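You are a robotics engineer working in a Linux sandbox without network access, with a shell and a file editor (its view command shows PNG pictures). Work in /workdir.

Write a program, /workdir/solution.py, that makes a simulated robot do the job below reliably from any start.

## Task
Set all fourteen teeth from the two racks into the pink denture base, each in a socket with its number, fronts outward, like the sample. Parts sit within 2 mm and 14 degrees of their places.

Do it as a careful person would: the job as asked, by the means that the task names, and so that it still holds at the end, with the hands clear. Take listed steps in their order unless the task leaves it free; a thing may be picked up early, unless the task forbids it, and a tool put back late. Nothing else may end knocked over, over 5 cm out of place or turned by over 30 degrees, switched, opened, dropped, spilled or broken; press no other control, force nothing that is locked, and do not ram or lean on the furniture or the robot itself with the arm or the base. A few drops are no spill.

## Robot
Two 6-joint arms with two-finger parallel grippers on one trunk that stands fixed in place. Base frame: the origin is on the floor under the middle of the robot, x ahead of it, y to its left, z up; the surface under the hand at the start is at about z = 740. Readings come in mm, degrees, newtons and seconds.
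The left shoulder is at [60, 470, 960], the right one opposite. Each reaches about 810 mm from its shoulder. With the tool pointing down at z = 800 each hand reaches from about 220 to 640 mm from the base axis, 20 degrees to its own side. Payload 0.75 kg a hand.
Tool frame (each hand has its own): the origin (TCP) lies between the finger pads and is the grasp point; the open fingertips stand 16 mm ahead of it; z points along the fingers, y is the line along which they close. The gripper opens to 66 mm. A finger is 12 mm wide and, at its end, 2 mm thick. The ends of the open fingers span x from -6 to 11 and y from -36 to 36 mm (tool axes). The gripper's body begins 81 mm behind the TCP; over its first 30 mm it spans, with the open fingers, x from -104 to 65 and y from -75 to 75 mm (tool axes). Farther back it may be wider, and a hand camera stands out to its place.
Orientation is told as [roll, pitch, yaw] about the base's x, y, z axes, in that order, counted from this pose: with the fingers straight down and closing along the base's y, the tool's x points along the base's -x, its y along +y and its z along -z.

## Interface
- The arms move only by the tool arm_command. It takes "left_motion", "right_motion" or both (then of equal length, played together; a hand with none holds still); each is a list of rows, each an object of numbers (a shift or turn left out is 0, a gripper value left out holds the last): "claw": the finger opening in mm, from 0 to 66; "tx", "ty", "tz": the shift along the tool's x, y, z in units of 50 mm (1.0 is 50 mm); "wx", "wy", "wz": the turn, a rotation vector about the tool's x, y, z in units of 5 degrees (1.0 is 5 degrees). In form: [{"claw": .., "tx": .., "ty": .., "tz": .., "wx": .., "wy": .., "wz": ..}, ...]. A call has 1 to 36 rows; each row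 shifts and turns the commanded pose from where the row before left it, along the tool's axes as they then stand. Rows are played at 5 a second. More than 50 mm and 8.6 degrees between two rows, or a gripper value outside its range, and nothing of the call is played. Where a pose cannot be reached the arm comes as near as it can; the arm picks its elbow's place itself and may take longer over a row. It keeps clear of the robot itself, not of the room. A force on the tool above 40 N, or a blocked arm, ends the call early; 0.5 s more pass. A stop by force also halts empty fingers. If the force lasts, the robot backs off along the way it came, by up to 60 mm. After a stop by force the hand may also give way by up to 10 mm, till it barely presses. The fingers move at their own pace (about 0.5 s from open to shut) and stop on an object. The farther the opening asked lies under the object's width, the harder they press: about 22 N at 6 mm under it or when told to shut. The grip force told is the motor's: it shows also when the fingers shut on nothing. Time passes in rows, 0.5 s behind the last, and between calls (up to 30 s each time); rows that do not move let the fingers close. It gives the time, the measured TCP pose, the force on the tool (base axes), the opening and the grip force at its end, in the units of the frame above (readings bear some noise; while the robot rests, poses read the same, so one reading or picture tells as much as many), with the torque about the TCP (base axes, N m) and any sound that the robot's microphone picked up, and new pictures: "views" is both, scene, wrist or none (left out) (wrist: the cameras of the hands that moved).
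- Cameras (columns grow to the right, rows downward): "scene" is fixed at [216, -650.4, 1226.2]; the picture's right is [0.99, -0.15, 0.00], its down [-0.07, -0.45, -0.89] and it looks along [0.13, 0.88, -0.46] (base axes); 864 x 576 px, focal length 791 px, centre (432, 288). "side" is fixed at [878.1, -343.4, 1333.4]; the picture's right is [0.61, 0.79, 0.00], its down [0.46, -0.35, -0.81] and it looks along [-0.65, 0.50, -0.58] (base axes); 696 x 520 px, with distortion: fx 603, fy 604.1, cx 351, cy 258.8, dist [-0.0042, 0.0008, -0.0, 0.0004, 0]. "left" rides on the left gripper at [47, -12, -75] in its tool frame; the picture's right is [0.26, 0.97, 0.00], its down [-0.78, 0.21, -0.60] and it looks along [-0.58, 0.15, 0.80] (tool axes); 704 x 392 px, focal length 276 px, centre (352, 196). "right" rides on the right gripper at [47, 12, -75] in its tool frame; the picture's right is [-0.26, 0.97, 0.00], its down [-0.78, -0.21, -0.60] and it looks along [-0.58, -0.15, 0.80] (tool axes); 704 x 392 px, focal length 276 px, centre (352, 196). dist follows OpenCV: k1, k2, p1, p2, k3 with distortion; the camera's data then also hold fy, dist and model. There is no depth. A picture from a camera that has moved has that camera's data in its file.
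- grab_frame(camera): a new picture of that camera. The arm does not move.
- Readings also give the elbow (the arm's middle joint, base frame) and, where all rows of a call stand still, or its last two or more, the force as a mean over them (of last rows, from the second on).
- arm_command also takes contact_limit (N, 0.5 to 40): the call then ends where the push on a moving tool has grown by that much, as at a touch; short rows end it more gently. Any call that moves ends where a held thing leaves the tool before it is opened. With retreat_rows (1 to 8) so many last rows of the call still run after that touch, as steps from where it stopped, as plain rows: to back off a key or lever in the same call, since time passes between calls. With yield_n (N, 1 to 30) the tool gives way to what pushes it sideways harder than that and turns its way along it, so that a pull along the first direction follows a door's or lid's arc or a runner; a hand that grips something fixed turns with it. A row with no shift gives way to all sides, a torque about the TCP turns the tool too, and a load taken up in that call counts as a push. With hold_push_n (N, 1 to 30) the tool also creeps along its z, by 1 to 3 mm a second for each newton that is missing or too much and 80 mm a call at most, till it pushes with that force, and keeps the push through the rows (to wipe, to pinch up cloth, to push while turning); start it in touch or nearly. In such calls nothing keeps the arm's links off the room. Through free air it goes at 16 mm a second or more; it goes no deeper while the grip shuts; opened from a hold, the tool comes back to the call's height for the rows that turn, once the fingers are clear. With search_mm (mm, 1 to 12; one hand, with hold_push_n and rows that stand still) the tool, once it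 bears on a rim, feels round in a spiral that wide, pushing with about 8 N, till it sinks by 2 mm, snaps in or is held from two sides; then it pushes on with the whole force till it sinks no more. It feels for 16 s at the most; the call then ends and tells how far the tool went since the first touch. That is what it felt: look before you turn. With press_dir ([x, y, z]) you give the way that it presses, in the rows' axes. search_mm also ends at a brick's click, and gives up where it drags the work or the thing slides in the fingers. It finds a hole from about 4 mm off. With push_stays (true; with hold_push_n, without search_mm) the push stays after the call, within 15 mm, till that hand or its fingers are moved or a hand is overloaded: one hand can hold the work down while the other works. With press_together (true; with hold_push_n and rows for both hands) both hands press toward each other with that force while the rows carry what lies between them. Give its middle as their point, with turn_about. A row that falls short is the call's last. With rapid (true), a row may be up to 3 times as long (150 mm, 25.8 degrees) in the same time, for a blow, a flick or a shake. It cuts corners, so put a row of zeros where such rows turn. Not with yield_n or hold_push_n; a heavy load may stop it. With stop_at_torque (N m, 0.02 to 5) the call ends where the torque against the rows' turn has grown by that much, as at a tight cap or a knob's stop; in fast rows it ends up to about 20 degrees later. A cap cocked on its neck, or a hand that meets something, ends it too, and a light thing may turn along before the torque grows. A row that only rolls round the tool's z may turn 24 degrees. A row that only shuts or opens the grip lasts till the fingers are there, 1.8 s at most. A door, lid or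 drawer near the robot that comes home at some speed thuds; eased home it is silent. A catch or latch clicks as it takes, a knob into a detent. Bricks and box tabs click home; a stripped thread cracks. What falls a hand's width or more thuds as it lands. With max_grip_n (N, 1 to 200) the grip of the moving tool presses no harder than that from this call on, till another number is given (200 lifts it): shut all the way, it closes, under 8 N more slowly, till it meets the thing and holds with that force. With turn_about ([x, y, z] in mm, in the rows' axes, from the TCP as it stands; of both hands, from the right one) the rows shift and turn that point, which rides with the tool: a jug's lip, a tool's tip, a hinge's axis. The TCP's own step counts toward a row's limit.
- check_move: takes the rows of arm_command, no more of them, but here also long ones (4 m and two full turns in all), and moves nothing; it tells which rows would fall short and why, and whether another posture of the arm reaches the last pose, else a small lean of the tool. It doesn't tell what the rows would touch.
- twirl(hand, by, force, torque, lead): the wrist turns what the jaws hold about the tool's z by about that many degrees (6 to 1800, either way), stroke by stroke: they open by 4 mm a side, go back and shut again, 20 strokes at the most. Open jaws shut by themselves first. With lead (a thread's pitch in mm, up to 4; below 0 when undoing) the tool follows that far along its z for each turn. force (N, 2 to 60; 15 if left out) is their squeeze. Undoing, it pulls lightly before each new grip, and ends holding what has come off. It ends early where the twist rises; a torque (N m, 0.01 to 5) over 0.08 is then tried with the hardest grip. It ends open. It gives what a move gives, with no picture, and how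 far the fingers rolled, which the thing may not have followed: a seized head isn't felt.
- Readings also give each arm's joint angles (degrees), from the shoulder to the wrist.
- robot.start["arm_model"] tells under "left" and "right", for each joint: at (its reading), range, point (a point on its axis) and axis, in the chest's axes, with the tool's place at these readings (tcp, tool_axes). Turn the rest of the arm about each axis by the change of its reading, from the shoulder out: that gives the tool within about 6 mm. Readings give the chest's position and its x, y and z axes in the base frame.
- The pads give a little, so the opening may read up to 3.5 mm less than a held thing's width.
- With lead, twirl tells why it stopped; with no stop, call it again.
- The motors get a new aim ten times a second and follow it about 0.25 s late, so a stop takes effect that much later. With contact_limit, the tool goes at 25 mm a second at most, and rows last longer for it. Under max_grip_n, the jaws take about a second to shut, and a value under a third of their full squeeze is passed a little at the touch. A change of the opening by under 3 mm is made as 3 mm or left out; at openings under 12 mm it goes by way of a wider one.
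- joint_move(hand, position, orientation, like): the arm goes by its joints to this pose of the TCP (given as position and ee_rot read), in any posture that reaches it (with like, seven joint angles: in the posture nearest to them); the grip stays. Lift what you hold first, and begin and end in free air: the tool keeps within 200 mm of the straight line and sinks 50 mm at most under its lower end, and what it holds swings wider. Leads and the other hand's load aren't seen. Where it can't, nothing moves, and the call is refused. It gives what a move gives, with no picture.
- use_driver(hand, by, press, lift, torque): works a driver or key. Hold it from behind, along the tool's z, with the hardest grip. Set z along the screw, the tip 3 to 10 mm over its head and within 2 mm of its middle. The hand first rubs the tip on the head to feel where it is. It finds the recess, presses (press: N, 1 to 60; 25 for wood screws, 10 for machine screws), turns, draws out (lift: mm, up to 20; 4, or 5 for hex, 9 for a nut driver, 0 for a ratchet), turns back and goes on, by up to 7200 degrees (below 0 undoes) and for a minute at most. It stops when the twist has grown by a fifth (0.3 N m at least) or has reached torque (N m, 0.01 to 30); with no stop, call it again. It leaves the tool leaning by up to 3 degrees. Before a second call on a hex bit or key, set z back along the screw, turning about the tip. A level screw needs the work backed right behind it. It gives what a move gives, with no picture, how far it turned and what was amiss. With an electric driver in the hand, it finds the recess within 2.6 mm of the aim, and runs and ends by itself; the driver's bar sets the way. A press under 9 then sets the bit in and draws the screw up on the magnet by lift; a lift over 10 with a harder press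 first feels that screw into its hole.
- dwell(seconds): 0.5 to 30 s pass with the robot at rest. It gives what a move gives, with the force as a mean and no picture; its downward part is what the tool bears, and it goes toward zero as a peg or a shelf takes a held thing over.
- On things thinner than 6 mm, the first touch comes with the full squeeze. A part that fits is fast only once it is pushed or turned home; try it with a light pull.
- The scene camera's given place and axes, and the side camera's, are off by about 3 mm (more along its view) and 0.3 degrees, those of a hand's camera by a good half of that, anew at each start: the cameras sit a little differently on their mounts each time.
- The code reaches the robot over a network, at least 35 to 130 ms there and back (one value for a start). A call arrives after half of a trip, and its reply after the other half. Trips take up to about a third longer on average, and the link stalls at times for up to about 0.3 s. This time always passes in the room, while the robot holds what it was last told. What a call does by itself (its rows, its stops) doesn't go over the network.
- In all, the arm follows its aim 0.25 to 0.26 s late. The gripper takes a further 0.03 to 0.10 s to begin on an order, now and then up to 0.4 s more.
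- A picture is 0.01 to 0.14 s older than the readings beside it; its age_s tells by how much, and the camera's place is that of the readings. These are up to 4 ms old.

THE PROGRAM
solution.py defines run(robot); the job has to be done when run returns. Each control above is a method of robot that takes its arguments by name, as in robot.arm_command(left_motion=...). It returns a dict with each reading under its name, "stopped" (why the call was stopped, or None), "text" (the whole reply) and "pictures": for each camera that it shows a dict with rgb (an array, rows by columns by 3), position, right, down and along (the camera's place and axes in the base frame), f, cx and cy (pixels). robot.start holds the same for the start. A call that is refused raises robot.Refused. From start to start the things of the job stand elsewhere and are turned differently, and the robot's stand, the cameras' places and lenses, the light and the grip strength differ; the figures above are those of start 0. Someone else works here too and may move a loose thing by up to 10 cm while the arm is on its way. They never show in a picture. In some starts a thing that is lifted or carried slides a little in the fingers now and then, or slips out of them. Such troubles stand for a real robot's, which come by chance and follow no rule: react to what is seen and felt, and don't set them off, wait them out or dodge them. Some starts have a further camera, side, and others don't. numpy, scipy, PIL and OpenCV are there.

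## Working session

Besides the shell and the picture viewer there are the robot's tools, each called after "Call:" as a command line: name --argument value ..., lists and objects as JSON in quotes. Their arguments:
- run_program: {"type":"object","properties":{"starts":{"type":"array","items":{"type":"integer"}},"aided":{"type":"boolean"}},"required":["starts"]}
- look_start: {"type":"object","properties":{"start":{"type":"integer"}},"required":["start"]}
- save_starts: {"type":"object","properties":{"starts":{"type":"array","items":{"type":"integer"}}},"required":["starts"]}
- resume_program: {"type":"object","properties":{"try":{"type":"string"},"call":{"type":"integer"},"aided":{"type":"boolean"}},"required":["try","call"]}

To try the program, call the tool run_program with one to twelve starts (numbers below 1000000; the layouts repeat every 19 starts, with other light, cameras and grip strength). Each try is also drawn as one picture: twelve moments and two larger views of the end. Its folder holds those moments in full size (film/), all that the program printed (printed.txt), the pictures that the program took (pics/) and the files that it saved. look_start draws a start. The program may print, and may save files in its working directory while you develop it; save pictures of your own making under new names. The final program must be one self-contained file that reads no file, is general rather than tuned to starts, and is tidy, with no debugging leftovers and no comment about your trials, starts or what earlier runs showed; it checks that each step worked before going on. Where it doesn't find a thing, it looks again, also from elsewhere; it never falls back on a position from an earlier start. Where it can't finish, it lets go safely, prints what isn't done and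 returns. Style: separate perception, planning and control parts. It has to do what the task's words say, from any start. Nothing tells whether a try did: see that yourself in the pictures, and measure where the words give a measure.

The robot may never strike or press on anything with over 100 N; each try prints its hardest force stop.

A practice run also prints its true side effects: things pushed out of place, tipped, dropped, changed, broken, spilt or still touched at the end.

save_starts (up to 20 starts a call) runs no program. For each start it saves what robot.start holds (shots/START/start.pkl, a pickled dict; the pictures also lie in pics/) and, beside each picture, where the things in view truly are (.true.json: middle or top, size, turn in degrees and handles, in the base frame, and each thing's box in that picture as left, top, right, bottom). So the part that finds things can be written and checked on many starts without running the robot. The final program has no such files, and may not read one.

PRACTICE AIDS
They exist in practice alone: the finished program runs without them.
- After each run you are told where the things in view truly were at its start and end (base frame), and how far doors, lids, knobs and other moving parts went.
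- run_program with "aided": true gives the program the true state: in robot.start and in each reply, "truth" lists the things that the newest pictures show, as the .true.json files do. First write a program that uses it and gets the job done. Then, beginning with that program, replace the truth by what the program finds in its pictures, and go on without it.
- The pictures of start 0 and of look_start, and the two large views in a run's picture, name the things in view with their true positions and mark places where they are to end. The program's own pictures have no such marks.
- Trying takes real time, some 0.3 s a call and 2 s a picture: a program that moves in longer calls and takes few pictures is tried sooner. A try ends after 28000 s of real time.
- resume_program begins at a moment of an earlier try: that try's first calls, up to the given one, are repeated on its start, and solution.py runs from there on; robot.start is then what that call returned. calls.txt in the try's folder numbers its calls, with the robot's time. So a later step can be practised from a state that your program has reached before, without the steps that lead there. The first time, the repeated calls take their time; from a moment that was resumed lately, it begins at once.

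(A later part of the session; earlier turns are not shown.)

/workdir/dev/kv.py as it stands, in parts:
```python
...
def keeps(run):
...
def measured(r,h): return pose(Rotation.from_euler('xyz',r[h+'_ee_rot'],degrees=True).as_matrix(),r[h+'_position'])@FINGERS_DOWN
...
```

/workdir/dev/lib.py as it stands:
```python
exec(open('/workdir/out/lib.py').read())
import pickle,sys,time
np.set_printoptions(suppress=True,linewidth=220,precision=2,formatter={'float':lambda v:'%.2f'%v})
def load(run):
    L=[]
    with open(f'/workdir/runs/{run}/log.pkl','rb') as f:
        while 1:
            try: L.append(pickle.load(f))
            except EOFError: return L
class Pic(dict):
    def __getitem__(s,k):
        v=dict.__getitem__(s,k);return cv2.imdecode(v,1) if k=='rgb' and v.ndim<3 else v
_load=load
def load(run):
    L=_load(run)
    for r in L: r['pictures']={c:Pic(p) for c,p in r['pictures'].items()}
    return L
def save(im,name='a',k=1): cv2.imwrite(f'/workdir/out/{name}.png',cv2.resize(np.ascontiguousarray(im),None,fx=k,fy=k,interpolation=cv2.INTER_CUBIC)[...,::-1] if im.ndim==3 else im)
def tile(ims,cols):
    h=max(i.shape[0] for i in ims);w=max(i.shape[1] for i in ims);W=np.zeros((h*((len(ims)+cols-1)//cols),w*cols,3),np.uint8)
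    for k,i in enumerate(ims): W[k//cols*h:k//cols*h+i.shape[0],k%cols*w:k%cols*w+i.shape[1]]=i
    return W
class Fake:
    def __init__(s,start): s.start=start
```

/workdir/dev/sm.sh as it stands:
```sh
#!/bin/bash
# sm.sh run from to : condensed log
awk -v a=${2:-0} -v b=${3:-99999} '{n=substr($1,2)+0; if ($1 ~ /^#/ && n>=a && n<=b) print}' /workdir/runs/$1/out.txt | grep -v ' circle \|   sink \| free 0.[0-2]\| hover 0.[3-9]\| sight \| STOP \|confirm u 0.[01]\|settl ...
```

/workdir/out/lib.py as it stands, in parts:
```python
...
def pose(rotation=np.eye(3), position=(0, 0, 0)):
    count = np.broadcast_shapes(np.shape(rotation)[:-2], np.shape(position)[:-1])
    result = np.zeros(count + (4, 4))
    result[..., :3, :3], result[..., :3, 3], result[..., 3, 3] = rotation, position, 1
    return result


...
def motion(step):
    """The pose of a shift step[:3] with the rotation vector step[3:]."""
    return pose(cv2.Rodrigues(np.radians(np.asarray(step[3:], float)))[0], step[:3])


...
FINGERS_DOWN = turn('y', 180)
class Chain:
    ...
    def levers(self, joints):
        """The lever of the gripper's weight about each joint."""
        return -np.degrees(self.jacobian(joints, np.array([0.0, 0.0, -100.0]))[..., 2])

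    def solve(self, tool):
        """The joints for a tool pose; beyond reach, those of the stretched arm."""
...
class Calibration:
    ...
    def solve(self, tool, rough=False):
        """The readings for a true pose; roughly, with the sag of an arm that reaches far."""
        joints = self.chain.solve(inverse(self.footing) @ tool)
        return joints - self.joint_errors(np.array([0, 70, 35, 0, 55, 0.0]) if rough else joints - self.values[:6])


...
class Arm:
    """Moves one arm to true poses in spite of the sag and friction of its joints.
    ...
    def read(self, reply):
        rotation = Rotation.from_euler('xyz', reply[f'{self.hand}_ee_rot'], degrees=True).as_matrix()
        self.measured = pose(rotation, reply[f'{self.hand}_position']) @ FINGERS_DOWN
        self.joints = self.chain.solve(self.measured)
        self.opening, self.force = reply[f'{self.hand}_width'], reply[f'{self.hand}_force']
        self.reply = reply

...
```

View /workdir/out/a.png

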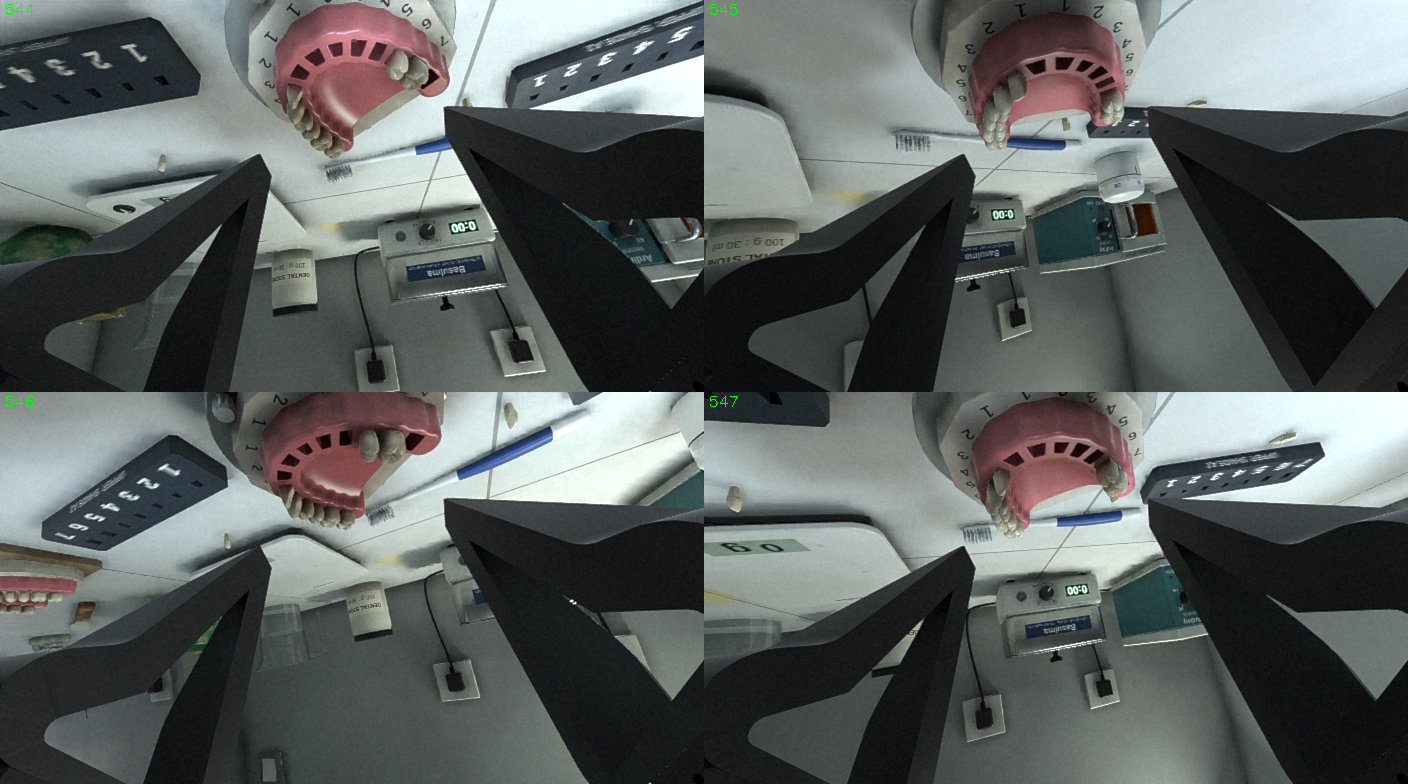

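```bash
cd /workdir; cat src/f_seat.py; sed -n 95,232p src/c_view.py
```

```text
# ======================================================================================
# Perception: the teeth in the base
# ======================================================================================

def crowns_in(sockets, base=np.eye(4)):
    return [(SEATED_SHAPES[socket.kind], base @ socket.seat) for socket in sockets]


def crown_share(views, socket, filled):
    """How much ivory most of some views, in the base's frame, show where a socket's crown would be."""
    shares, others = [], crowns_in(other for other in filled if other is not socket)
    for view in views:
        core = morphed(cv2.MORPH_ERODE, silhouettes(view, crowns_in([socket])), 2) > grown(silhouettes(view, others), 1)
        core &= ~view.finger_mask
        red, green, _ = view.colour[core].T + 0.04
        if core.sum() >= 15:
            shares.append(np.mean(view.yellowness[core] - 0.2 * np.log(red / green) > 0.035))
    return sorted(shares)[len(shares) // 3] if shares else np.nan


def overhang(view, socket, filled):
    """How many square millimetres of the gum round a socket's crown a view, in the base's frame, shows covered by ivory."""
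    scale = view.scale_at(carry(socket.seat, CROWN))
    ring = grown(silhouettes(view, crowns_in([socket])), round(4 * scale)) > grown(silhouettes(view, crowns_in(filled)), round(scale))
    return np.sum(ring & ivory_on_gum(view)) / scale ** 2


def crown_rise(view, socket, filled):
    """How far above its place a view, in the base's frame, shows the top of a crown; None if it cannot tell."""
    shape, teeth = SHAPES[socket.kind], seated_teeth(filled)
    spots, faces, rays = crown_outline(shape, socket.seat, view.camera[:3, 3], 12, 0.15)
    top = ((faces * unit(UP - rays * rays[:, 2:])).sum(1) > 0.6) & (rays[:, 2] > -0.9)
    top &= view.shows(spots) & view.shows(spots + 3 * UP)
    top[top] = ~(blocked(teeth, (spots + faces)[top], rays[top]) | blocked(teeth, (spots + faces)[top], -rays[top]))
    if top.sum() < 4:
        return None
    rises = np.arange(-3.5, 6.1, 0.25)
    pixels = view.project(spots[top][:, None] + rises[:, None] * UP)
    red, green, blue = (np.log(sample(layer, pixels) + 0.05).mean(0) for layer in np.moveaxis(view.colour, -1, 0))
    profile = np.stack([green / 4, green - blue, (red - green) / 2], -1)
    return rises[length(ndimage.gaussian_filter1d(profile, 2, axis=0, order=1, mode='nearest')).argmax()]


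def seat_votes(views, socket, filled):
    """How much some views, in the base's frame, speak for a crown being right down in its socket."""
    rises = [crown_rise(view, socket, filled) for view in views]
    return (sum(1 if -1 <= rise <= 2.5 else -1.5 for rise in rises if rise is not None)
            - 9 * any(overhang(view, socket, filled) > 6 for view in views))


def unseated_tooth(views, socket, filled):
    """The match of a socket's tooth if some views, in the base's frame, clearly show it out of its seat."""
    others = Surroundings(crowns_in(other for other in filled if other is not socket), np.eye(4))
    patches = Patches(views, hull(shift(0, 0, 4) @ socket.seat, 5), others, slack=1.5)
    seated = Match(SHAPES[socket.kind], shift(0, 0, 0.5) @ socket.seat, shift(*CROWN), (0.5, 0.5, 0.6, 3, 3, 3))
    rivals = [replace(seated, expected=shift(0, 0, rise) @ socket.seat, spread=(1.5, 1.5, 1.5, 12, 12, 20)) for rise in (3.5, 6.5)]
    rivals += [lying(seated.shape, socket.frame[:3, 3] + 3 * UP, direction, roll, 90) for direction in range(0, 360, 30) for roll in (0, 90)]
    best = patches.contest([seated, *(replace(rival, handicap=1.25) for rival in rivals)], 0)[0]
    note('seat fit', socket.name, carry(best.frame, CROWN) - carry(socket.seat, CROWN), 'tilt %.0f u %.2f' % (tilt_of(best.frame), patches.unexplained(best)))  #DEV
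    return best if not socket.holds(best.frame) and patches.unexplained(best) < 0.4 else None


def stray_spots(view, filled, on_plate):
    """The pixels at the middles of ivory things on the base, other than its seated teeth; the view is in its frame.

    The plate round the gum is nearly the colour of a tooth, so spots on it mean little.
    """
    ring = carry(turn('z', np.arange(0, 360, 5)), (BASE_RADIUS - 5, 0, -PALATE_DEPTH))
    rounds = (GUM_LINE[:, None] + carry(turn('z', np.arange(0, 360, 45)), (GUM_WIDTH / 2 - 1.5, 0, -1))).reshape(-1, 3)
    outline = np.vstack([ring, ring + 14 * UP] if on_plate else [rounds, rounds - 7 * UP])
    within = np.zeros(view.rgb.shape[:2], np.uint8)
    cv2.fillConvexPoly(within, cv2.convexHull(view.project(outline).astype(np.int32)), 1)
    if not on_plate:
        within &= closed(view.pink, round(7 * view.scale_at(np.zeros(3))))
    plate = np.median(sample(view.yellowness, view.project(ring[view.shows(ring)])))
    red, green, _ = np.moveaxis(cv2.GaussianBlur(view.colour, (0, 0), 0.8), -1, 0)
    ivory = (view.yellowness > max(plate, 0.06) + 0.03) & (green > 0.17) & (red < 1.25 * green) & ~view.finger_mask
    ivory &= within > grown(silhouettes(view, crowns_in(filled)), 2)
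    return blobs(opened(ivory, 2), 12 * view.scale_at(np.zeros(3)) ** 2)[0]


def find_strays(views, filled, on_plate=False):
    """Where some views, in the base's frame, show teeth on the base that are not seated."""
    sightings, places = [(view, stray_spots(view, filled, on_plate)) for view in views], []
    for view, pixels in sightings:
        for guess in view.on_level(pixels, 0):
            place, _ = locate_spot(sightings, guess)
            if place is not None and abs(place[2]) < 16 and all(length(place - other) > 8 for other in places):
                places.append(place)
    return places


    @cached_property
    def finger_mask(self):
        mask = np.zeros(self.rgb.shape[:2], np.uint8)
        for side in (1, -1) if self.calibration else ():
            corners = finger_corners(self.opening, side)
            far_ends = corners[3:] + 1.9 * (corners[3:] - corners[:3])
            outline = self.project(np.vstack([corners, far_ends]), self.calibration.mount)
            cv2.fillConvexPoly(mask, cv2.convexHull(np.round(outline).astype(np.int32)), 1)
        return cv2.dilate(mask, np.ones((3, 3), np.uint8)) > 0

    @cached_property
    def colour(self):
        """The picture, balanced so that the table is about (1, 1, 1)."""
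        pixels = self.rgb[::6, ::6].reshape(-1, 3).astype(np.float32) + 1
        brightness = pixels.sum(1) * (pixels[:, 0] < 1.22 * pixels[:, 1])
        pixels = pixels[brightness >= np.percentile(brightness, 75)]
        return (self.rgb / np.median(pixels, axis=0)).astype(np.float32)

    @cached_property
    def redness(self):
        smooth = cv2.GaussianBlur(self.colour, (0, 0), 0.6)
        return smooth[..., 0] - smooth[..., 1]

    @cached_property
    def pink(self):
        red, green, blue = np.moveaxis(cv2.GaussianBlur(self.colour, (0, 0), 0.8) + 0.03, -1, 0)
        return (red > 1.3 * green) & (blue > 0.93 * green) & (red > 0.12)

    @cached_property
    def yellowness(self):
        smooth = cv2.GaussianBlur(self.colour, (0, 0), 0.8) + 0.04
        return np.log(smooth[..., 1] / smooth[..., 2])


def sample(image, pixels):
    return ndimage.map_coordinates(image, [pixels[..., 1], pixels[..., 0]], order=1, mode='nearest')


def morphed(operation, image, radius):
    disc = cv2.getStructuringElement(cv2.MORPH_ELLIPSE, (2 * radius + 1, 2 * radius + 1))
    return cv2.morphologyEx(image.astype(np.uint8) if image.dtype == bool else image, operation, disc)


grown, opened, closed = (partial(morphed, operation) for operation in (cv2.MORPH_DILATE, cv2.MORPH_OPEN, cv2.MORPH_CLOSE))


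def find_edges(image, pixels, normals, reach, contrast):
    """The steepest rise of an image along each normal: where it is, and whether it is clear."""
    steps = np.arange(-reach - 1, reach + 1.01, 0.25)
    profiles = sample(image, pixels[:, None] + steps[:, None] * normals[:, None])
    rises, steps = profiles[:, 6:] - profiles[:, :-6], steps[3:-3]
    best = np.clip(rises.argmax(1), 1, len(steps) - 2)
    before, peak, after = (rises[np.arange(len(best)), best + offset] for offset in (-1, 0, 1))
    place = steps[best] + 0.25 * np.clip((before - after) / (2 * (before - 2 * peak + after) - 1e-9), -1, 1)
    return pixels + place[:, None] * normals, (peak > contrast) & (best > 1) & (best < len(steps) - 2)


@dataclass
class Edges:
    """Points of a model, and the edges that they were matched with in a view."""
    view: View
    points: np.ndarray
    pixels: np.ndarray
    normals: np.ndarray
    sought: int = 0     # how many of the model's points should have been visible

    def errors(self, camera):
        """Distances in pixels, given the camera's pose in the model's frame."""
        return ((self.view.project(self.points, camera) - self.pixels) * self.normals).sum(1)


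def finger_edges(view, reach):
    """Match the outline of the fingertips, which are black against whatever lies behind."""
    mount, points, normals = view.calibration.mount, [], []
    for side in (1, -1):
        corners = finger_corners(view.opening, side)
        outline = view.project(corners, mount)
        for a, b in ((1, 4), (0, 2), (2, 5)):
            normal = unit((outline[b] - outline[a])[::-1] * [1, -1])
            normal *= np.sign(normal @ (outline[a] - outline.mean(0)))
            if ((outline - outline[a]) @ normal).max() < 0.01:
                points.append(corners[a] + np.linspace(0.15, 0.75, 5)[:, None] * (corners[b] - corners[a]))
                normals.append(np.tile(normal, (5, 1)))
    points, normals = np.vstack(points), np.vstack(normals)
    grey = cv2.GaussianBlur(view.colour.mean(2), (0, 0), 0.6)
    pixels, clear = find_edges(grey, view.project(points, mount), normals, reach, 0.15)
    return Edges(view, points[clear], pixels[clear], normals[clear])


@dataclass
class Evidence:
    """What the arms are calibrated against."""
    fingers: list = field(default_factory=list)     # Edges of the fingertips
    rims: list = field(default_factory=list)        # Edges of the sockets
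    base: np.ndarray = field(default_factory=lambda: np.eye(4))
    marks: np.ndarray = field(default_factory=lambda: np.zeros((0, 3)))     # points on the teeth
    levels: list = field(default_factory=list)      # for each mark, its height and how sure that is
    spots: list = field(default_factory=list)       # (view, indices of marks, their pixels)

    def add_mark(self, mark, level, views, pixels):
        self.spots += [(view, [len(self.marks)], pixel) for view, pixel in zip(views, pixels)]
        self.marks = np.vstack([self.marks, mark])
        self.levels.append(level)

    def calibrate(self):
        """Adjust the arms' calibrations, the base's pose and the marks to all that was seen."""
        views = list(dict.fromkeys([edges.view for edges in self.fingers + self.rims]
                                   + [view for view, _, _ in self.spots]))
        arms = list(dict.fromkeys(view.calibration for view in views))
        groups = [[view for view in views if view.calibration is arm] for arm in arms]
        free = len(arms) * len(Calibration.SPREAD)
        heights, doubts = np.reshape(self.levels, (-1, 2)).T

        def unpack(x):
            for arm, values in zip(arms, np.split(x[:free], len(arms))):
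                arm.values = values * Calibration.SPREAD
            return (self.base @ standing(x[free], x[free + 1], 0, x[free + 2]),
                    self.marks + x[free + 3:].reshape(-1, 3))

        def cost(x):
            base, marks = unpack(x)
            to_base, cameras, mounts = inverse(base), {}, {arm: arm.mount for arm in arms}
            for arm, group in zip(arms, groups):
                cameras.update(zip(group, arm.tool(np.array([view.joints for view in group])) @ mounts[arm]))
            misfit = np.concatenate(
                [edges.errors(mounts[edges.view.calibration]) / 0.4 for edges in self.fingers]
                + [edges.errors(to_base @ cameras[edges.view]) / 2 for edges in self.rims]
                + [(view.project(marks[which], cameras[view]) - pixels).ravel() / 0.45
                   for view, which, pixels in self.spots])
            return np.r_[misfit / (1 + misfit ** 2 / 4) ** 0.4, x[:free], (marks[:, 2] - heights) / doubts,
                         x[free:] / 50]

        start = np.concatenate([arm.values / Calibration.SPREAD for arm in arms] + [np.zeros(3 + self.marks.size)])
        self.base, self.marks = unpack(least_squares(cost, start, max_nfev=12).x)
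        for view in views:
            view.relocate()
```

```bash
cd /workdir; for r in 3 1901 1906; do echo == $r; W=170 dev/sm.sh 016_start$r 86 2000 | grep -v 'in hand\|slid\|letting\|settled \[-\?0\.[0-9] -\?0\.[0-9] -\?0\|seats [23] .* [23] \[\]\|confirm u 0.2\|inspected.*tilt 0$\|sunk.*-[3-6]\.[0-9]\] room' | awk '{print}' > out/c$r.txt; wc -l out/c$r.txt; done; cat out/c3.txt
```

```text
== 3
91 out/c3.txt
== 1901
159 out/c1901.txt
== 1906
142 out/c1906.txt
#88 examined premolar [378.7 -45.3 747.4] yaw 41 tilt 0 3 u 0.08 lead 2.23 dz -1.3 | premola d[0.3 5.3 0.6] yaw 43 tilt 0
#93 examined central [414.8 117.1 748.0] yaw -140 tilt 0 3 u 0.05 lead 2.59 dz -2.4 | central d[-0.8 4.9 1.0] yaw -140 tilt 0
#98 examined canine [380.2 -256.8 748.8] yaw 11 tilt 0 3 u 0.07 lead 2.34 dz -0.9 | canine d[2.8 5.8 0.2] yaw 12 tilt 0
#98 base [543.2 344.2 804.5] -10.88519683956021 missing []
#98 ----- lateral [482.5 -141.1 748.1] for 2 right right lean 8 skew 0  w 5.4
#106 gripped 3.8 4.2 4.2
#107 put down [412.0 36.0 740.0] yaw -45 tilt 0
#112 down [411.7 36.2 745.0] tilt 0.5
#119 examined lateral [412.9 37.4 747.6] yaw -51 tilt 0 3 u 0.04 lead 2.96 dz -1.7 | lateral d[0.1 4.6 0.4] yaw -51 tilt 0
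#119 ----- central [567.5 43.1 748.4] for 1 left left lean 44 skew 0  w 7.1
#136 gripped 5.5 5.8 5.9
#154 ----- lateral [489.4 -77.1 748.1] for 2 left right lean 28 skew 0  w 5.4
#168 gripped 3.8 4.2 4.2
#169 put down [474.0 56.0 740.0] yaw 135 tilt 0
#175 down [474.5 55.0 740.0] tilt 0.3
#182 examined lateral [473.4 55.9 747.7] yaw 138 tilt 0 3 u 0.04 lead 3.26 dz -1.4 | lateral d[-0.4 5.1 0.3] yaw 139 tilt 0
#182 ----- premolar [594.3 22.6 747.8] for 4 left left lean 44 skew 0  w 5.9
#193 gripped 4.5 4.7 4.7
#211 ----- premolar [378.3 -45.0 747.8] for 5 right left lean 8 skew 0  w 5.9
#224 gripped 4.5 4.7 4.7
#241 ----- molar [535.3 -136.5 744.4] for 6 right right lean 40 skew 1  w 9.8
#251 pinched 8.8 7.6 19.3
#252 gripped 8.8 8.6 8.6
#253 put down [394.0 -12.0 740.0] yaw 135 tilt 0
#257 down [398.3 -13.3 740.1] tilt 0.9
#262 examined molar [395.3 -13.2 747.6] yaw 132 tilt 0 3 u 0.08 lead 2.13 dz -1.2 | molar d[0.7 5.2 0.4] yaw 133 tilt 0
#262 ----- premolar [619.3 52.9 747.8] for 5 left left lean 39 skew 0  w 8.2
#273 gripped 7.0 7.0 7.0
#289 ----- lateral [473.4 55.9 747.7] for 2 left left lean 8 skew 0 rolling w 5.9
#299 gripped 4.5 4.6 4.7
#320 seats 2 2 left 1 []
#321 seats 3 2 left 1 []
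#322 seats 4 2 left 2 []
#322 ----- canine [379.7 -256.5 748.8] for 3 left right lean 8 skew 0  w 6.5
#333 gripped 5.0 5.3 5.3
#334 put down [466.0 -100.0 740.0] yaw 120 tilt 0
#341 down [468.1 -101.1 740.1] tilt 0.6
#346 examined canine [465.8 -101.1 748.7] yaw 121 tilt 0 3 u 0.07 lead 2.50 dz -0.7 | canine d[1.2 6.1 0.3] yaw 120 tilt 0
#346 ----- canine [465.8 -101.1 748.7] for 3 left left lean 39 skew 0 rolling w 6.9
#358 gripped 5.5 5.7 5.7
#384 ----- molar [395.3 -13.2 747.6] for 7 left left lean 8 skew 0  w 9.0
#390 gripped 7.5 7.8 7.8
#407 ----- molar [459.9 258.3 747.7] for 6 left left lean 8 skew 0  w 9.8
#426 gripped 8.5 8.6 8.6
#446 seats 2 6 left -0.5 []
#447 seats 3 6 left 0.5 []
#448 seats 4 6 left 1.5 []
#448 ----- molar [577.7 227.5 747.7] for 7 right left lean 8 skew 0  w 9.0
#453 gripped 7.5 7.8 7.8
#473 ----- molar [436.6 -47.2 747.7] for 6 right left lean 22 skew 0  w 9.8
#486 gripped 8.5 8.6 8.6
#516 ----- lateral [412.9 37.4 747.6] for 2 right left lean 8 skew 0  w 5.4
#521 gripped 3.8 4.2 4.2
#548 ----- canine [518.9 -72.4 748.9] for 3 right left lean 39 skew 15 rolling w 6.9
#561 gripped 5.5 5.7 5.7
#589 ----- central [414.8 117.4 748.3] for 1 right left lean 8 skew 0 rolling w 5.5
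#604 gripped 4.8 4.4 4.3
#605 put down [436.0 64.0 740.0] yaw 30 tilt 0
#611 down [433.2 59.5 740.3] tilt 0.5
#616 examined central [434.5 61.9 748.4] yaw 30 tilt 0 3 u 0.06 lead 2.56 dz -1.4 | central d[-0.5 4.1 0.6] yaw 29 tilt 0
#616 ----- central [434.5 61.9 748.4] for 1 right left lean 8 skew 0 rolling w 5.5
#629 gripped 4.5 4.3 4.3
#645 ----- premolar [450.9 -20.5 747.8] for 4 right left lean 22 skew 0  w 8.2
#660 settled [-2.3 0.4 -1.5]
#660 TROUBLE the fingers could not be brought round the premolar
#664 ----- premolar [450.3 -19.6 747.8] for 4 right left lean -18 skew 0  w 8.2
#671 gripped 6.8 7.0 7.0
#679 sunk [0.7 -0.7 3.8] -> [-0.2 -0.1 -0.6] room 4.1 4.1 6.8 aim [0.0 0.0 0.0]
#692 sunk [1.3 -0.1 4.1] -> [1.0 0.5 -0.9] room 4.6 4.6 6.8 aim [0.5 0.5 0.0]
#712 sunk [2.2 -1.3 6.1] -> [0.7 -0.2 -0.7] room 5.7 5.7 7.0 aim [0.8 -0.5 -0.0]
#729 sunk [2.4 -0.1 4.1] -> [1.5 0.2 -1.0] room 3.1 3.1 7.0 aim [1.3 0.5 -0.0]
#730 put down [430.0 86.0 740.0] yaw 90 tilt 0
#737 down [431.7 84.7 740.0] tilt 0.3
#742 examined premolar [430.1 92.0 741.8] yaw 22 tilt 83 3 u 0.14 lead 2.13 dz -8.3 | premola d[-1.1 5.0 1.2] yaw -110 tilt 84
#744 ----- premolar [430.1 92.0 741.8] for 4 right left lean 61 skew 8  w 8.2
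#758 settled [1.2 -0.5 1.6]
#760 pinched 7.5 6.0 8.0
#761 gripped 7.5 6.9 7.0
#762 put down [442.0 26.5 741.8] yaw 83 tilt 83
#768 down [446.0 35.2 739.4] tilt 83.0
#773 examined premolar [444.4 33.4 742.7] yaw 83 tilt 84 3 u 0.10 lead 2.78 dz -8.2 | premola d[0.6 4.6 0.3] yaw -48 tilt 84
#773 ----- premolar [444.4 33.4 742.7] for 4 right left lean 42 skew 9  w 8.2
#779 settled [0.7 -0.8 1.8]
#781 pinched 7.0 6.0 23.8
#782 gripped 7.0 7.0 7.0
#783 put down [444.0 34.0 740.0] yaw -75 tilt 0
#788 down [440.7 36.0 739.8] tilt 0.4
#793 examined premolar [442.8 35.1 747.2] yaw 102 tilt 0 3 u 0.07 lead 3.37 dz -1.4 | premola d[0.2 4.9 0.8] yaw 103 tilt 0
#793 ----- premolar [442.8 35.1 747.2] for 4 right left lean 8 skew 0  w 8.2
#808 gripped 7.0 7.0 7.0
#832 seats 4 4 right 4 []
```

```bash
cd /workdir; cat out/c1901.txt | cut -c1-150
```

```text
#89 examined molar [319.2 23.2 747.2] yaw 165 tilt 0 3 u 0.11 lead 1.39 dz -1.6 | molar d[0.8 -1.2 0.8] yaw -15 tilt 0
#94 examined central [291.3 -198.6 747.9] yaw -67 tilt 0 3 u 0.08 lead 1.99 dz -1.7 | central d[2.7 1.6 1.1] yaw -66 tilt 0
#101 examined premolar [597.5 361.2 749.1] yaw 70 tilt 0 3 u 0.14 lead 1.58 dz 1.2 | premola d[-1.5 -1.2 -1.1] yaw -107 tilt 0
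#101 base [448.3 96.9 804.5] 92.63440022965129 missing []
#101 ----- lateral [486.2 -163.5 748.1] for 2 right right lean 44 skew 0  w 5.4
#110 gripped 3.8 4.2 4.2
#111 TORTURE drop lateral
#113 TROUBLE test drop
#117 search [485.6 -164.5 761.3] ['lateral']
#124 examined lateral [491.2 -173.7 742.8] yaw 55 tilt 81 3 u 0.12 lead 1.26 dz -8.1 | lateral d[1.8 0.7 0.2] yaw 41 tilt 82
#124 ----- central [503.4 0.3 748.4] for 1 left right lean 22 skew 15  w 7.0
#134 gripped 5.8 5.8 5.8
#135 TORTURE drop central
#137 TROUBLE test drop
#141 search [503.3 1.3 763.0] ['central']
#148 examined central [503.6 0.6 748.5] yaw -61 tilt 0 3 u 0.07 lead 2.01 dz -1.1 | central d[0.4 0.4 0.5] yaw -63 tilt 0
#148 ----- central [291.2 -198.2 748.4] for 1 left right lean 8 skew 0  w 7.1
#161 gripped 5.8 5.9 5.9
#162 put down [346.0 -24.0 740.0] yaw 0 tilt 0
#167 down [343.8 -27.0 740.4] tilt 0.5
#172 examined central [345.4 -25.6 748.8] yaw 4 tilt 0 3 u 0.07 lead 2.15 dz -1.4 | central d[1.6 0.6 0.2] yaw 5 tilt 0
#172 ----- lateral [491.2 -173.7 742.8] for 2 left right lean 81 skew 17  w 5.6
#183 pinched 4.8 3.4 5.7
#183 gripped 4.8 4.4 4.4
#184 put down [318.3 -159.7 741.7] yaw 152 tilt 81
#189 down [322.2 -156.1 740.0] tilt 81.7
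#194 examined lateral [321.1 -156.1 742.6] yaw 133 tilt 80 3 u 0.12 lead 2.00 dz -7.6 | lateral d[1.9 1.1 0.4] yaw 136 tilt 80
#194 ----- lateral [321.1 -156.1 742.6] for 2 right right lean 44 skew 4  w 5.4
#202 settled [0.8 1.5 2.4]
#204 pinched 4.8 3.2 4.4
#204 gripped 4.8 3.9 4.2
#223 ----- canine [459.1 -104.4 748.8] for 3 right right lean 8 skew 0  w 6.5
#232 gripped 5.0 5.3 5.3
#233 TORTURE drop canine
#235 TROUBLE test drop
#239 search [460.7 -103.5 764.8] ['canine']
#246 examined canine [454.8 -96.1 743.0] yaw 145 tilt 80 3 u 0.10 lead 1.44 dz -7.8 | canine d[2.2 1.1 0.0] yaw 130 tilt 81
#246 ----- premolar [469.9 -80.6 747.8] for 5 right right lean 44 skew 0  w 5.9
#254 gripped 4.5 4.7 4.7
#255 TORTURE drop premolar
#257 TROUBLE test drop
#261 search [472.7 -79.7 766.0] ['premolar']
#268 examined premolar [476.5 -76.9 742.9] yaw 0 tilt 82 3 u 0.10 lead 2.92 dz -8.2 | premola d[1.5 0.9 0.1] yaw -133 tilt 84
#268 ----- premolar [476.5 -76.9 742.9] for 5 right right lean 82 skew 10  w 8.2
#278 pinched 7.5 6.0 7.0
#279 gripped 7.5 7.0 7.0
#280 put down [362.2 24.7 741.6] yaw -50 tilt 82
#285 down [365.3 15.8 741.2] tilt 81.8
#292 examined premolar [365.1 18.3 742.6] yaw -52 tilt 82 3 u 0.16 lead 1.74 dz -7.6 | premola d[1.9 -0.3 0.4] yaw 178 tilt 84
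#292 ----- lateral [292.4 -50.1 748.1] for 2 left left lean 0 skew 0  w 5.4
#299 gripped 3.8 4.2 4.2
#301 free nan
#318 ----- canine [612.7 246.6 748.9] for 3 left left lean 15 skew 0 rolling w 6.9
#326 gripped 5.5 5.7 5.7
#340 seats 2 3 left 1 []
#341 ----- premolar [365.1 18.3 742.6] for 4 left right lean 40 skew 5  w 8.2
#351 pinched 7.5 6.0 4.6
#352 gripped 7.5 6.9 7.0
#377 ----- central [345.4 -25.6 748.8] for 1 right left lean 8 skew 0  w 7.1
#382 gripped 5.5 5.9 5.9
#402 seats 2 1 right 1 []
#403 seats 3 1 right 1 []
#404 seats 4 1 right 2 []
#404 ----- central [503.6 0.6 748.5] for 1 left right lean 22 skew 15  w 7.0
#412 gripped 5.8 5.8 5.8
#413 put down [304.0 -32.0 740.0] yaw 30 tilt 0
#417 down [302.7 -35.9 740.0] tilt 0.3
#422 examined central [303.2 -33.8 748.5] yaw 28 tilt 0 3 u 0.07 lead 2.43 dz -1.4 | central d[1.8 0.8 0.5] yaw 28 tilt 0
#422 ----- central [303.2 -33.8 748.5] for 1 left left lean 8 skew 0 rolling w 5.5
#430 gripped 4.8 4.2 4.3
#452 seats 2 1 left 0 []
#453 seats 3 1 left -1.5 []
#454 seats 4 1 left -1.5 []
#455 seats 5 1 left -0.5 []
#455 seat fit 1 left [-0.1 0.4 0.8] tilt 3 u 0.28
#455 ----- premolar [596.6 360.3 747.8] for 5 left left lean 15 skew 0  w 8.2
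#462 gripped 7.0 7.0 7.0
#479 seats 2 5 left -0.5 []
#480 seats 3 5 left 0.5 []
#481 seats 4 5 left 0.5 []
#482 seats 5 5 left 1.5 []
#482 ----- molar [477.4 -5.2 747.8] for 6 right left lean 22 skew 0  w 9.0
#491 gripped 7.5 7.8 7.8
#492 TORTURE drop molar
#494 TROUBLE test drop
#498 search [477.2 -4.6 757.4] ['molar']
#505 examined molar [468.4 -1.9 744.4] yaw 178 tilt 86 3 u 0.14 lead 1.10 dz -5.2 | molar d[0.6 0.9 0.6] yaw 79 tilt 83
#506 examined molar [468.2 -1.7 744.7] yaw 175 tilt 86 4 u 0.14 lead 1.07 dz -5.1 | molar d[0.8 0.7 0.3] yaw 79 tilt 83
#508 examined molar [468.1 -1.7 744.6] yaw 174 tilt 85 5 u 0.14 lead 1.06 dz -5.2 | molar d[0.9 0.7 0.4] yaw 79 tilt 83
#509 examined molar [468.2 -1.7 744.7] yaw 174 tilt 85 6 u 0.14 lead 1.06 dz -5.2 | molar d[0.8 0.7 0.3] yaw 79 tilt 83
#509 ----- molar [468.2 -1.7 744.7] for 6 left left lean 73 skew 7  w 9.9
#514 settled [0.9 -0.6 2.2]
#516 pinched 8.5 7.7 3.7
#517 gripped 8.5 8.7 8.7
#521 TROUBLE the base is no longer where it was
#529 base among [90.5 90.2 87.8 91.5]
#529 base again [448.2 97.2 804.5] 93.0
#532 TROUBLE the base is no longer where it was
#540 base among [90.6 89.9 87.7 90.7]
#540 base again [448.2 97.4 804.5] 93.0
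#543 TROUBLE the base is no longer where it was
#551 base among [91.0 90.3 88.8 91.4]
#551 base again [448.6 97.4 804.5] 93.0
#554 TROUBLE the base is no longer where it was
#562 base among [90.6 90.0 88.0 91.5]
#562 base again [448.2 97.4 804.5] 93.0
#565 TROUBLE the base is no longer where it was
#573 base among [90.3 90.1 89.0 91.0]
#573 base again [448.1 96.8 804.5] 93.0
#576 TROUBLE the base is no longer where it was
#584 base among [90.5 90.2 88.0 91.4]
#584 base again [448.1 97.2 804.5] 93.0
#585 free nan
#587 TROUBLE the base is no longer where it was
#595 base among [90.0 89.9 88.6 91.2]
#595 base again [448.5 97.2 804.5] 93.0
#598 TROUBLE the base is no longer where it was
#606 base among [90.4 90.1 87.9 90.7]
#606 base again [448.4 97.4 804.5] 93.0
#607 free nan
#609 TROUBLE the base is no longer where it was
#617 base among [90.2 90.1 88.0 91.0]
#617 base again [448.0 97.4 804.5] 93.0
#618 free nan
#620 TROUBLE the base is no longer where it was
#628 base among [90.5 90.2 87.7 91.1]
#628 base again [448.4 97.7 804.5] 93.0
#628 put down [348.0 108.3 743.6] yaw 97 tilt 85
#634 down [346.9 122.0 738.3] tilt 83.5
#639 examined molar [347.5 118.1 744.0] yaw 179 tilt 80 3 u 0.15 lead 1.05 dz -6.2 | molar d[0.5 -1.1 1.0] yaw -2 tilt 79
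#640 examined molar [346.9 118.0 744.5] yaw 179 tilt 79 4 u 0.14 lead 1.08 dz -5.8 | molar d[1.1 -1.0 0.5] yaw -2 tilt 79
#641 examined molar [347.0 117.7 744.7] yaw 179 tilt 79 5 u 0.14 lead 1.08 dz -5.7 | molar d[1.0 -0.7 0.3] yaw -2 tilt 79
#642 examined molar [346.9 117.7 744.6] yaw 179 tilt 79 6 u 0.15 lead 1.07 dz -5.7 | molar d[1.1 -0.7 0.4] yaw -2 tilt 79
#642 ----- molar [346.9 117.7 744.6] for 7 right left lean 37 skew 1  w 9.0
#649 pinched 7.5 6.8 20.5
#650 gripped 7.5 7.8 7.8
#665 ----- molar [336.5 -77.2 747.7] for 6 left left lean 15 skew 0  w 9.8
#676 gripped 8.5 8.6 8.6
#697 ----- molar [351.7 159.6 747.7] for 7 left left lean 8 skew 0  w 9.8
#703 gripped 8.5 8.6 8.6
#705 free nan
#720 seats 2 7 left -0.5 []
#721 seats 3 7 left 0.5 []
#722 seats 4 7 left 1.5 []
#722 ----- premolar [492.7 206.4 747.8] for 5 right left lean 8 skew 0  w 5.9
#734 gripped 4.5 4.7 4.7
#754 ----- molar [318.5 23.2 747.8] for 6 right left lean 8 skew 0  w 9.8
#764 gripped 8.5 8.6 8.6
#779 TROUBLE the left arm stopped:  3 (left hand): the held thing left the tool; the commanded pose is now the measured one
#785 ----- premolar [307.8 99.6 747.8] for 4 right left lean 8 skew 0  w 8.2
#793 gripped 7.0 7.0 7.0
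#808 search None ['canine']
#825 examined canine [454.9 -96.0 743.0] yaw 147 tilt 80 3 u 0.09 lead 1.53 dz -7.5 | canine d[2.1 1.0 0.0] yaw 130 tilt 81
#825 search None ['canine']
#844 examined canine [455.0 -96.3 743.1] yaw 146 tilt 80 3 u 0.09 lead 1.52 dz -7.8 | canine d[2.0 1.3 -0.1] yaw 130 tilt 81
#844 search None ['canine']
#863 examined canine [455.2 -96.1 742.8] yaw 145 tilt 80 3 u 0.09 lead 1.49 dz -7.4 | canine d[1.8 1.1 0.2] yaw 130 tilt 81
#863 search None ['canine']
#882 examined canine [455.1 -96.3 742.9] yaw 147 tilt 80 3 u 0.09 lead 1.55 dz -7.6 | canine d[1.9 1.3 0.1] yaw 130 tilt 81
```

```bash
cd /workdir; export OMP_NUM_THREADS=1; cat > dev/n1.py <<'E'
exec(open('/workdir/dev/kv.py').read())
L,K,ch=keeps(sys.argv[1]);a,b=map(int,sys.argv[2:4])
np.set_printoptions(suppress=True,linewidth=200,formatter={'float':lambda v:'%6.2f'%v})
# replay aims
aim={h:measured(L[0],h) for h in ch};prev={}
for n,r in enumerate(L[:b+1]):
    if r['call']=='joint_move':
        h=r['kw']['hand'];aim[h]=pose(Rotation.from_euler('xyz',r['kw']['orientation'],degrees=True).as_matrix(),r['kw']['position'])@FINGERS_DOWN;continue
    h='left' if 'left_motion' in r['kw'] else 'right' if 'right_motion' in r['kw'] else None
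    if not h: continue
    A=[]
    for x in r['kw'][h+'_motion']:
        aim[h]=aim[h]@motion(np.r_[50*x['tx'],50*x['ty'],50*x['tz'],5*x['wx'],5*x['wy'],5*x['wz']]);A.append(aim[h])
    if r['stopped']: aim[h]=measured(r,h)
    if n>=a-1:
        j=ch[h].solve(measured(r,h));sag=Arm.SAG*ch[h].levers(j)
        if h in prev and n>=a: print(n,h[0],len(A),'push',ch[h].solve(A[-2])+sag-prev[h],'moved',j-prev[h],'rest',ch[h].solve(A[-1])+sag-j)
        prev[h]=j
print(j)
E
python3 dev/n1.py 016_start3 646 661; python3 dev/n1.py 016_start12 220 232;  python3 dev/n1.py 016_start3807 88 96
```

```text
646 l 13 push [-54.48  23.90 -38.67  53.26   2.50 -140.48] moved [-54.25  22.26 -38.55  52.87   2.50 -140.33] rest [ -0.03   0.50   0.28   0.18  -0.33   0.06]
647 l 6 push [ -0.04   4.32   1.20   1.05  -3.72  -1.29] moved [  0.08   2.67   0.96   0.76  -3.28  -1.27] rest [ -0.12   0.52  -0.17   0.08  -0.13   0.19]
648 l 7 push [ -0.12   3.02   0.88   0.62  -2.47  -0.02] moved [ -0.01   1.70   0.79   0.09  -2.02   0.30] rest [ -0.11   0.16  -0.31   0.31  -0.12  -0.32]
649 l 3 push [ -0.06   0.04  -0.09   0.05  -0.76  -0.09] moved [  0.03  -0.07   0.13  -0.07  -0.28   0.06] rest [ -0.09   0.11  -0.21   0.12  -0.16  -0.15]
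650 l 3 push [ -0.06   0.06  -0.10   0.07  -0.64  -0.10] moved [  0.00  -0.02  -0.03  -0.25  -0.01   0.07] rest [ -0.06   0.08  -0.07   0.32  -0.31  -0.17]
651 l 3 push [  0.23   0.07  -0.09   0.10  -0.63  -0.10] moved [  0.17   0.08  -0.28  -0.28  -0.17   0.19] rest [ -0.15  -0.01   0.19   0.38  -0.15  -0.29]
652 l 3 push [ -0.06   1.28  -0.01   0.10   0.42  -0.10] moved [ -0.03  -0.06  -0.12   0.19   0.07  -0.20] rest [ -0.03   0.17   0.11  -0.09   0.03   0.10]
653 l 3 push [ -0.31   1.43   0.03   0.04   0.52  -0.04] moved [ -0.18  -0.02   0.44  -0.06  -0.08   0.06] rest [  0.06   0.26  -0.41   0.11   0.28  -0.10]
654 l 3 push [  0.32   0.09  -0.09   0.06  -0.50  -0.06] moved [  0.20   0.13  -0.24  -0.19  -0.19   0.14] rest [ -0.08  -0.04   0.15   0.25   0.01  -0.20]
655 l 3 push [ -0.04   0.05  -0.02   0.10   0.55  -0.10] moved [  0.01  -0.09  -0.19   0.01   0.49   0.06] rest [ -0.06   0.14   0.17   0.09  -0.26  -0.16]
656 l 3 push [ -0.28   1.42   0.04   0.10  -0.05  -0.10] moved [ -0.07   0.08  -0.41  -0.15   0.24  -0.09] rest [ -0.01   0.14   0.45   0.25  -0.29  -0.01]
657 l 3 push [  0.19   1.53   0.16   0.10   0.40  -0.07] moved [  0.11   0.22  -0.16  -0.04   0.78   0.01] rest [ -0.10   0.10   0.31   0.14  -0.68  -0.08]
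658 l 3 push [ -0.30   0.08   0.20   0.10  -0.71  -0.08] moved [ -0.11   0.00   0.14  -0.08  -0.68  -0.08] rest [ -0.01   0.08   0.06   0.18   0.24  -0.00]
659 l 3 push [  0.21   0.08   0.16   0.10   0.28  -0.05] moved [  0.22   0.00   0.19  -0.02   0.07   0.07] rest [ -0.19   0.08  -0.03   0.12  -0.02  -0.13]
660 l 3 push [ -0.36  -1.21   0.10   0.10  -0.47  -0.08] moved [ -0.25  -0.27   0.68  -0.05  -0.51   0.09] rest [  0.06   0.28  -0.58   0.15   0.28  -0.16]
661 l 2 push [ -0.05   0.10  -0.02   0.10  -0.05  -0.10] moved [  0.05  -0.05   0.08  -0.10   0.03   0.10] rest [ -0.10   0.16  -0.10   0.20  -0.07  -0.20]
[-54.79  69.06  44.05  15.29  51.56 -47.83]
222 l 5 push [ -0.32   3.71   2.03  -0.58  -3.81   0.57] moved [ -0.14   2.49   0.81  -0.03  -2.92  -0.02] rest [ -0.04  -0.11   0.85  -0.41  -0.70   0.43]
223 l 6 push [ -0.26   2.88   1.03  -0.54  -2.43   0.39] moved [ -0.07   1.15   1.09  -0.07  -2.55   0.09] rest [ -0.03   0.42  -0.47  -0.30   0.36   0.11]
224 l 3 push [ -0.26   1.56   0.05  -0.08  -0.37   0.06] moved [ -0.02  -0.06   0.37   0.12  -0.32  -0.08] rest [ -0.08   0.28  -0.32  -0.19   0.15   0.13]
225 l 3 push [ -0.29   0.14  -0.06  -0.10  -0.39   0.08] moved [ -0.04   0.05  -0.13   0.26  -0.16  -0.22] rest [ -0.08   0.08   0.07  -0.36  -0.04   0.30]
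226 l 3 push [ -0.31   0.12  -0.02  -0.10  -0.01   0.10] moved [ -0.01   0.00  -0.31   0.01   0.21  -0.03] rest [ -0.14   0.12   0.29  -0.11  -0.22   0.13]
227 l 3 push [ -0.32   1.62   0.07  -0.10   0.31   0.10] moved [ -0.04   0.33  -0.52   0.22   0.58   0.05] rest [ -0.11  -0.07   0.60  -0.32  -0.46   0.05]
228 l 3 push [ -0.34   0.10   0.20  -0.10   0.21   0.08] moved [ -0.07   0.07  -0.49   0.09   0.11  -0.05] rest [ -0.10   0.03   0.68  -0.19  -0.06   0.14]
229 l 3 push [ -0.29   1.58   0.20  -0.10   0.57   0.10] moved [ -0.09   0.52  -0.51   0.46   0.75  -0.15] rest [ -0.01  -0.28   0.71  -0.56  -0.34   0.24]
230 l 3 push [ -0.30  -1.42   0.20  -0.10   0.28   0.10] moved [ -0.06   0.12  -1.13   0.23   1.10  -0.01] rest [ -0.05  -0.23   1.34  -0.33  -0.96   0.11]
231 l 3 push [ -0.27   1.55   0.20  -0.10   0.27   0.10] moved [ -0.20   0.53  -0.82   0.34   0.86  -0.34] rest [  0.11  -0.31   1.02  -0.44  -0.70   0.44]
232 l 3 push [  0.23   1.30   0.20  -0.10   0.16   0.10] moved [  0.20   0.12  -1.19   0.02   0.97   0.19] rest [ -0.13  -0.13   1.40  -0.12  -0.89  -0.09]
[-54.42  77.37  27.10  -4.75  50.26   9.43]
88 l 5 push [ -0.30   3.84   1.99  -0.73  -4.09   1.09] moved [ -0.13   1.88   1.92  -0.55  -3.94   0.94] rest [ -0.02   0.63  -0.31  -0.04   0.05  -0.01]
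89 l 6 push [  0.02   3.71  -0.83  -0.42  -1.61   0.77] moved [  0.08   1.99   0.03  -0.53  -1.72   0.87] rest [ -0.06   0.35  -0.50   0.25   0.30  -0.26]
90 l 3 push [ -0.02   0.17  -0.04   0.03  -0.36  -0.03] moved [ -0.03  -0.06   0.36   0.23  -0.33  -0.10] rest [  0.01   0.23  -0.41  -0.20   0.14   0.07]
91 l 3 push [ -0.23  -1.31  -0.10  -0.04  -0.39  -0.00] moved [ -0.09  -0.03   0.01   0.09  -0.52   0.07] rest [  0.01   0.09  -0.11  -0.13   0.29  -0.07]
92 l 3 push [ -0.01  -1.33  -0.10  -0.07   0.46  -0.02] moved [  0.03  -0.43   1.34  -0.16  -0.51   0.29] rest [ -0.04   0.48  -1.44   0.10   0.83  -0.32]
93 l 3 push [ -0.22  -1.43  -0.10  -0.02  -0.75  -0.10] moved [ -0.03  -0.59   0.90   0.02  -1.20   0.14] rest [ -0.04   0.52  -1.00  -0.04   0.62  -0.24]
94 l 3 push [ -0.23  -1.19  -0.10  -0.03  -0.46  -0.10] moved [  0.01  -0.00   0.44  -0.18  -0.74   0.40] rest [ -0.09   0.15  -0.55   0.15   0.42  -0.50]
95 l 3 push [ -0.03  -1.40  -0.10   0.03  -0.17  -0.10] moved [ -0.00  -0.28   0.10   0.23  -0.29   0.11] rest [ -0.03   0.22  -0.20  -0.20   0.24  -0.21]
96 l 3 push [ -0.27  -1.19  -0.10  -0.04   0.09  -0.10] moved [ -0.24   0.04   0.42  -0.08  -0.58  -0.08] rest [  0.12   0.12  -0.52   0.04   0.67  -0.02]
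[-21.26  68.78  43.88 -14.19  50.07  35.94]
```

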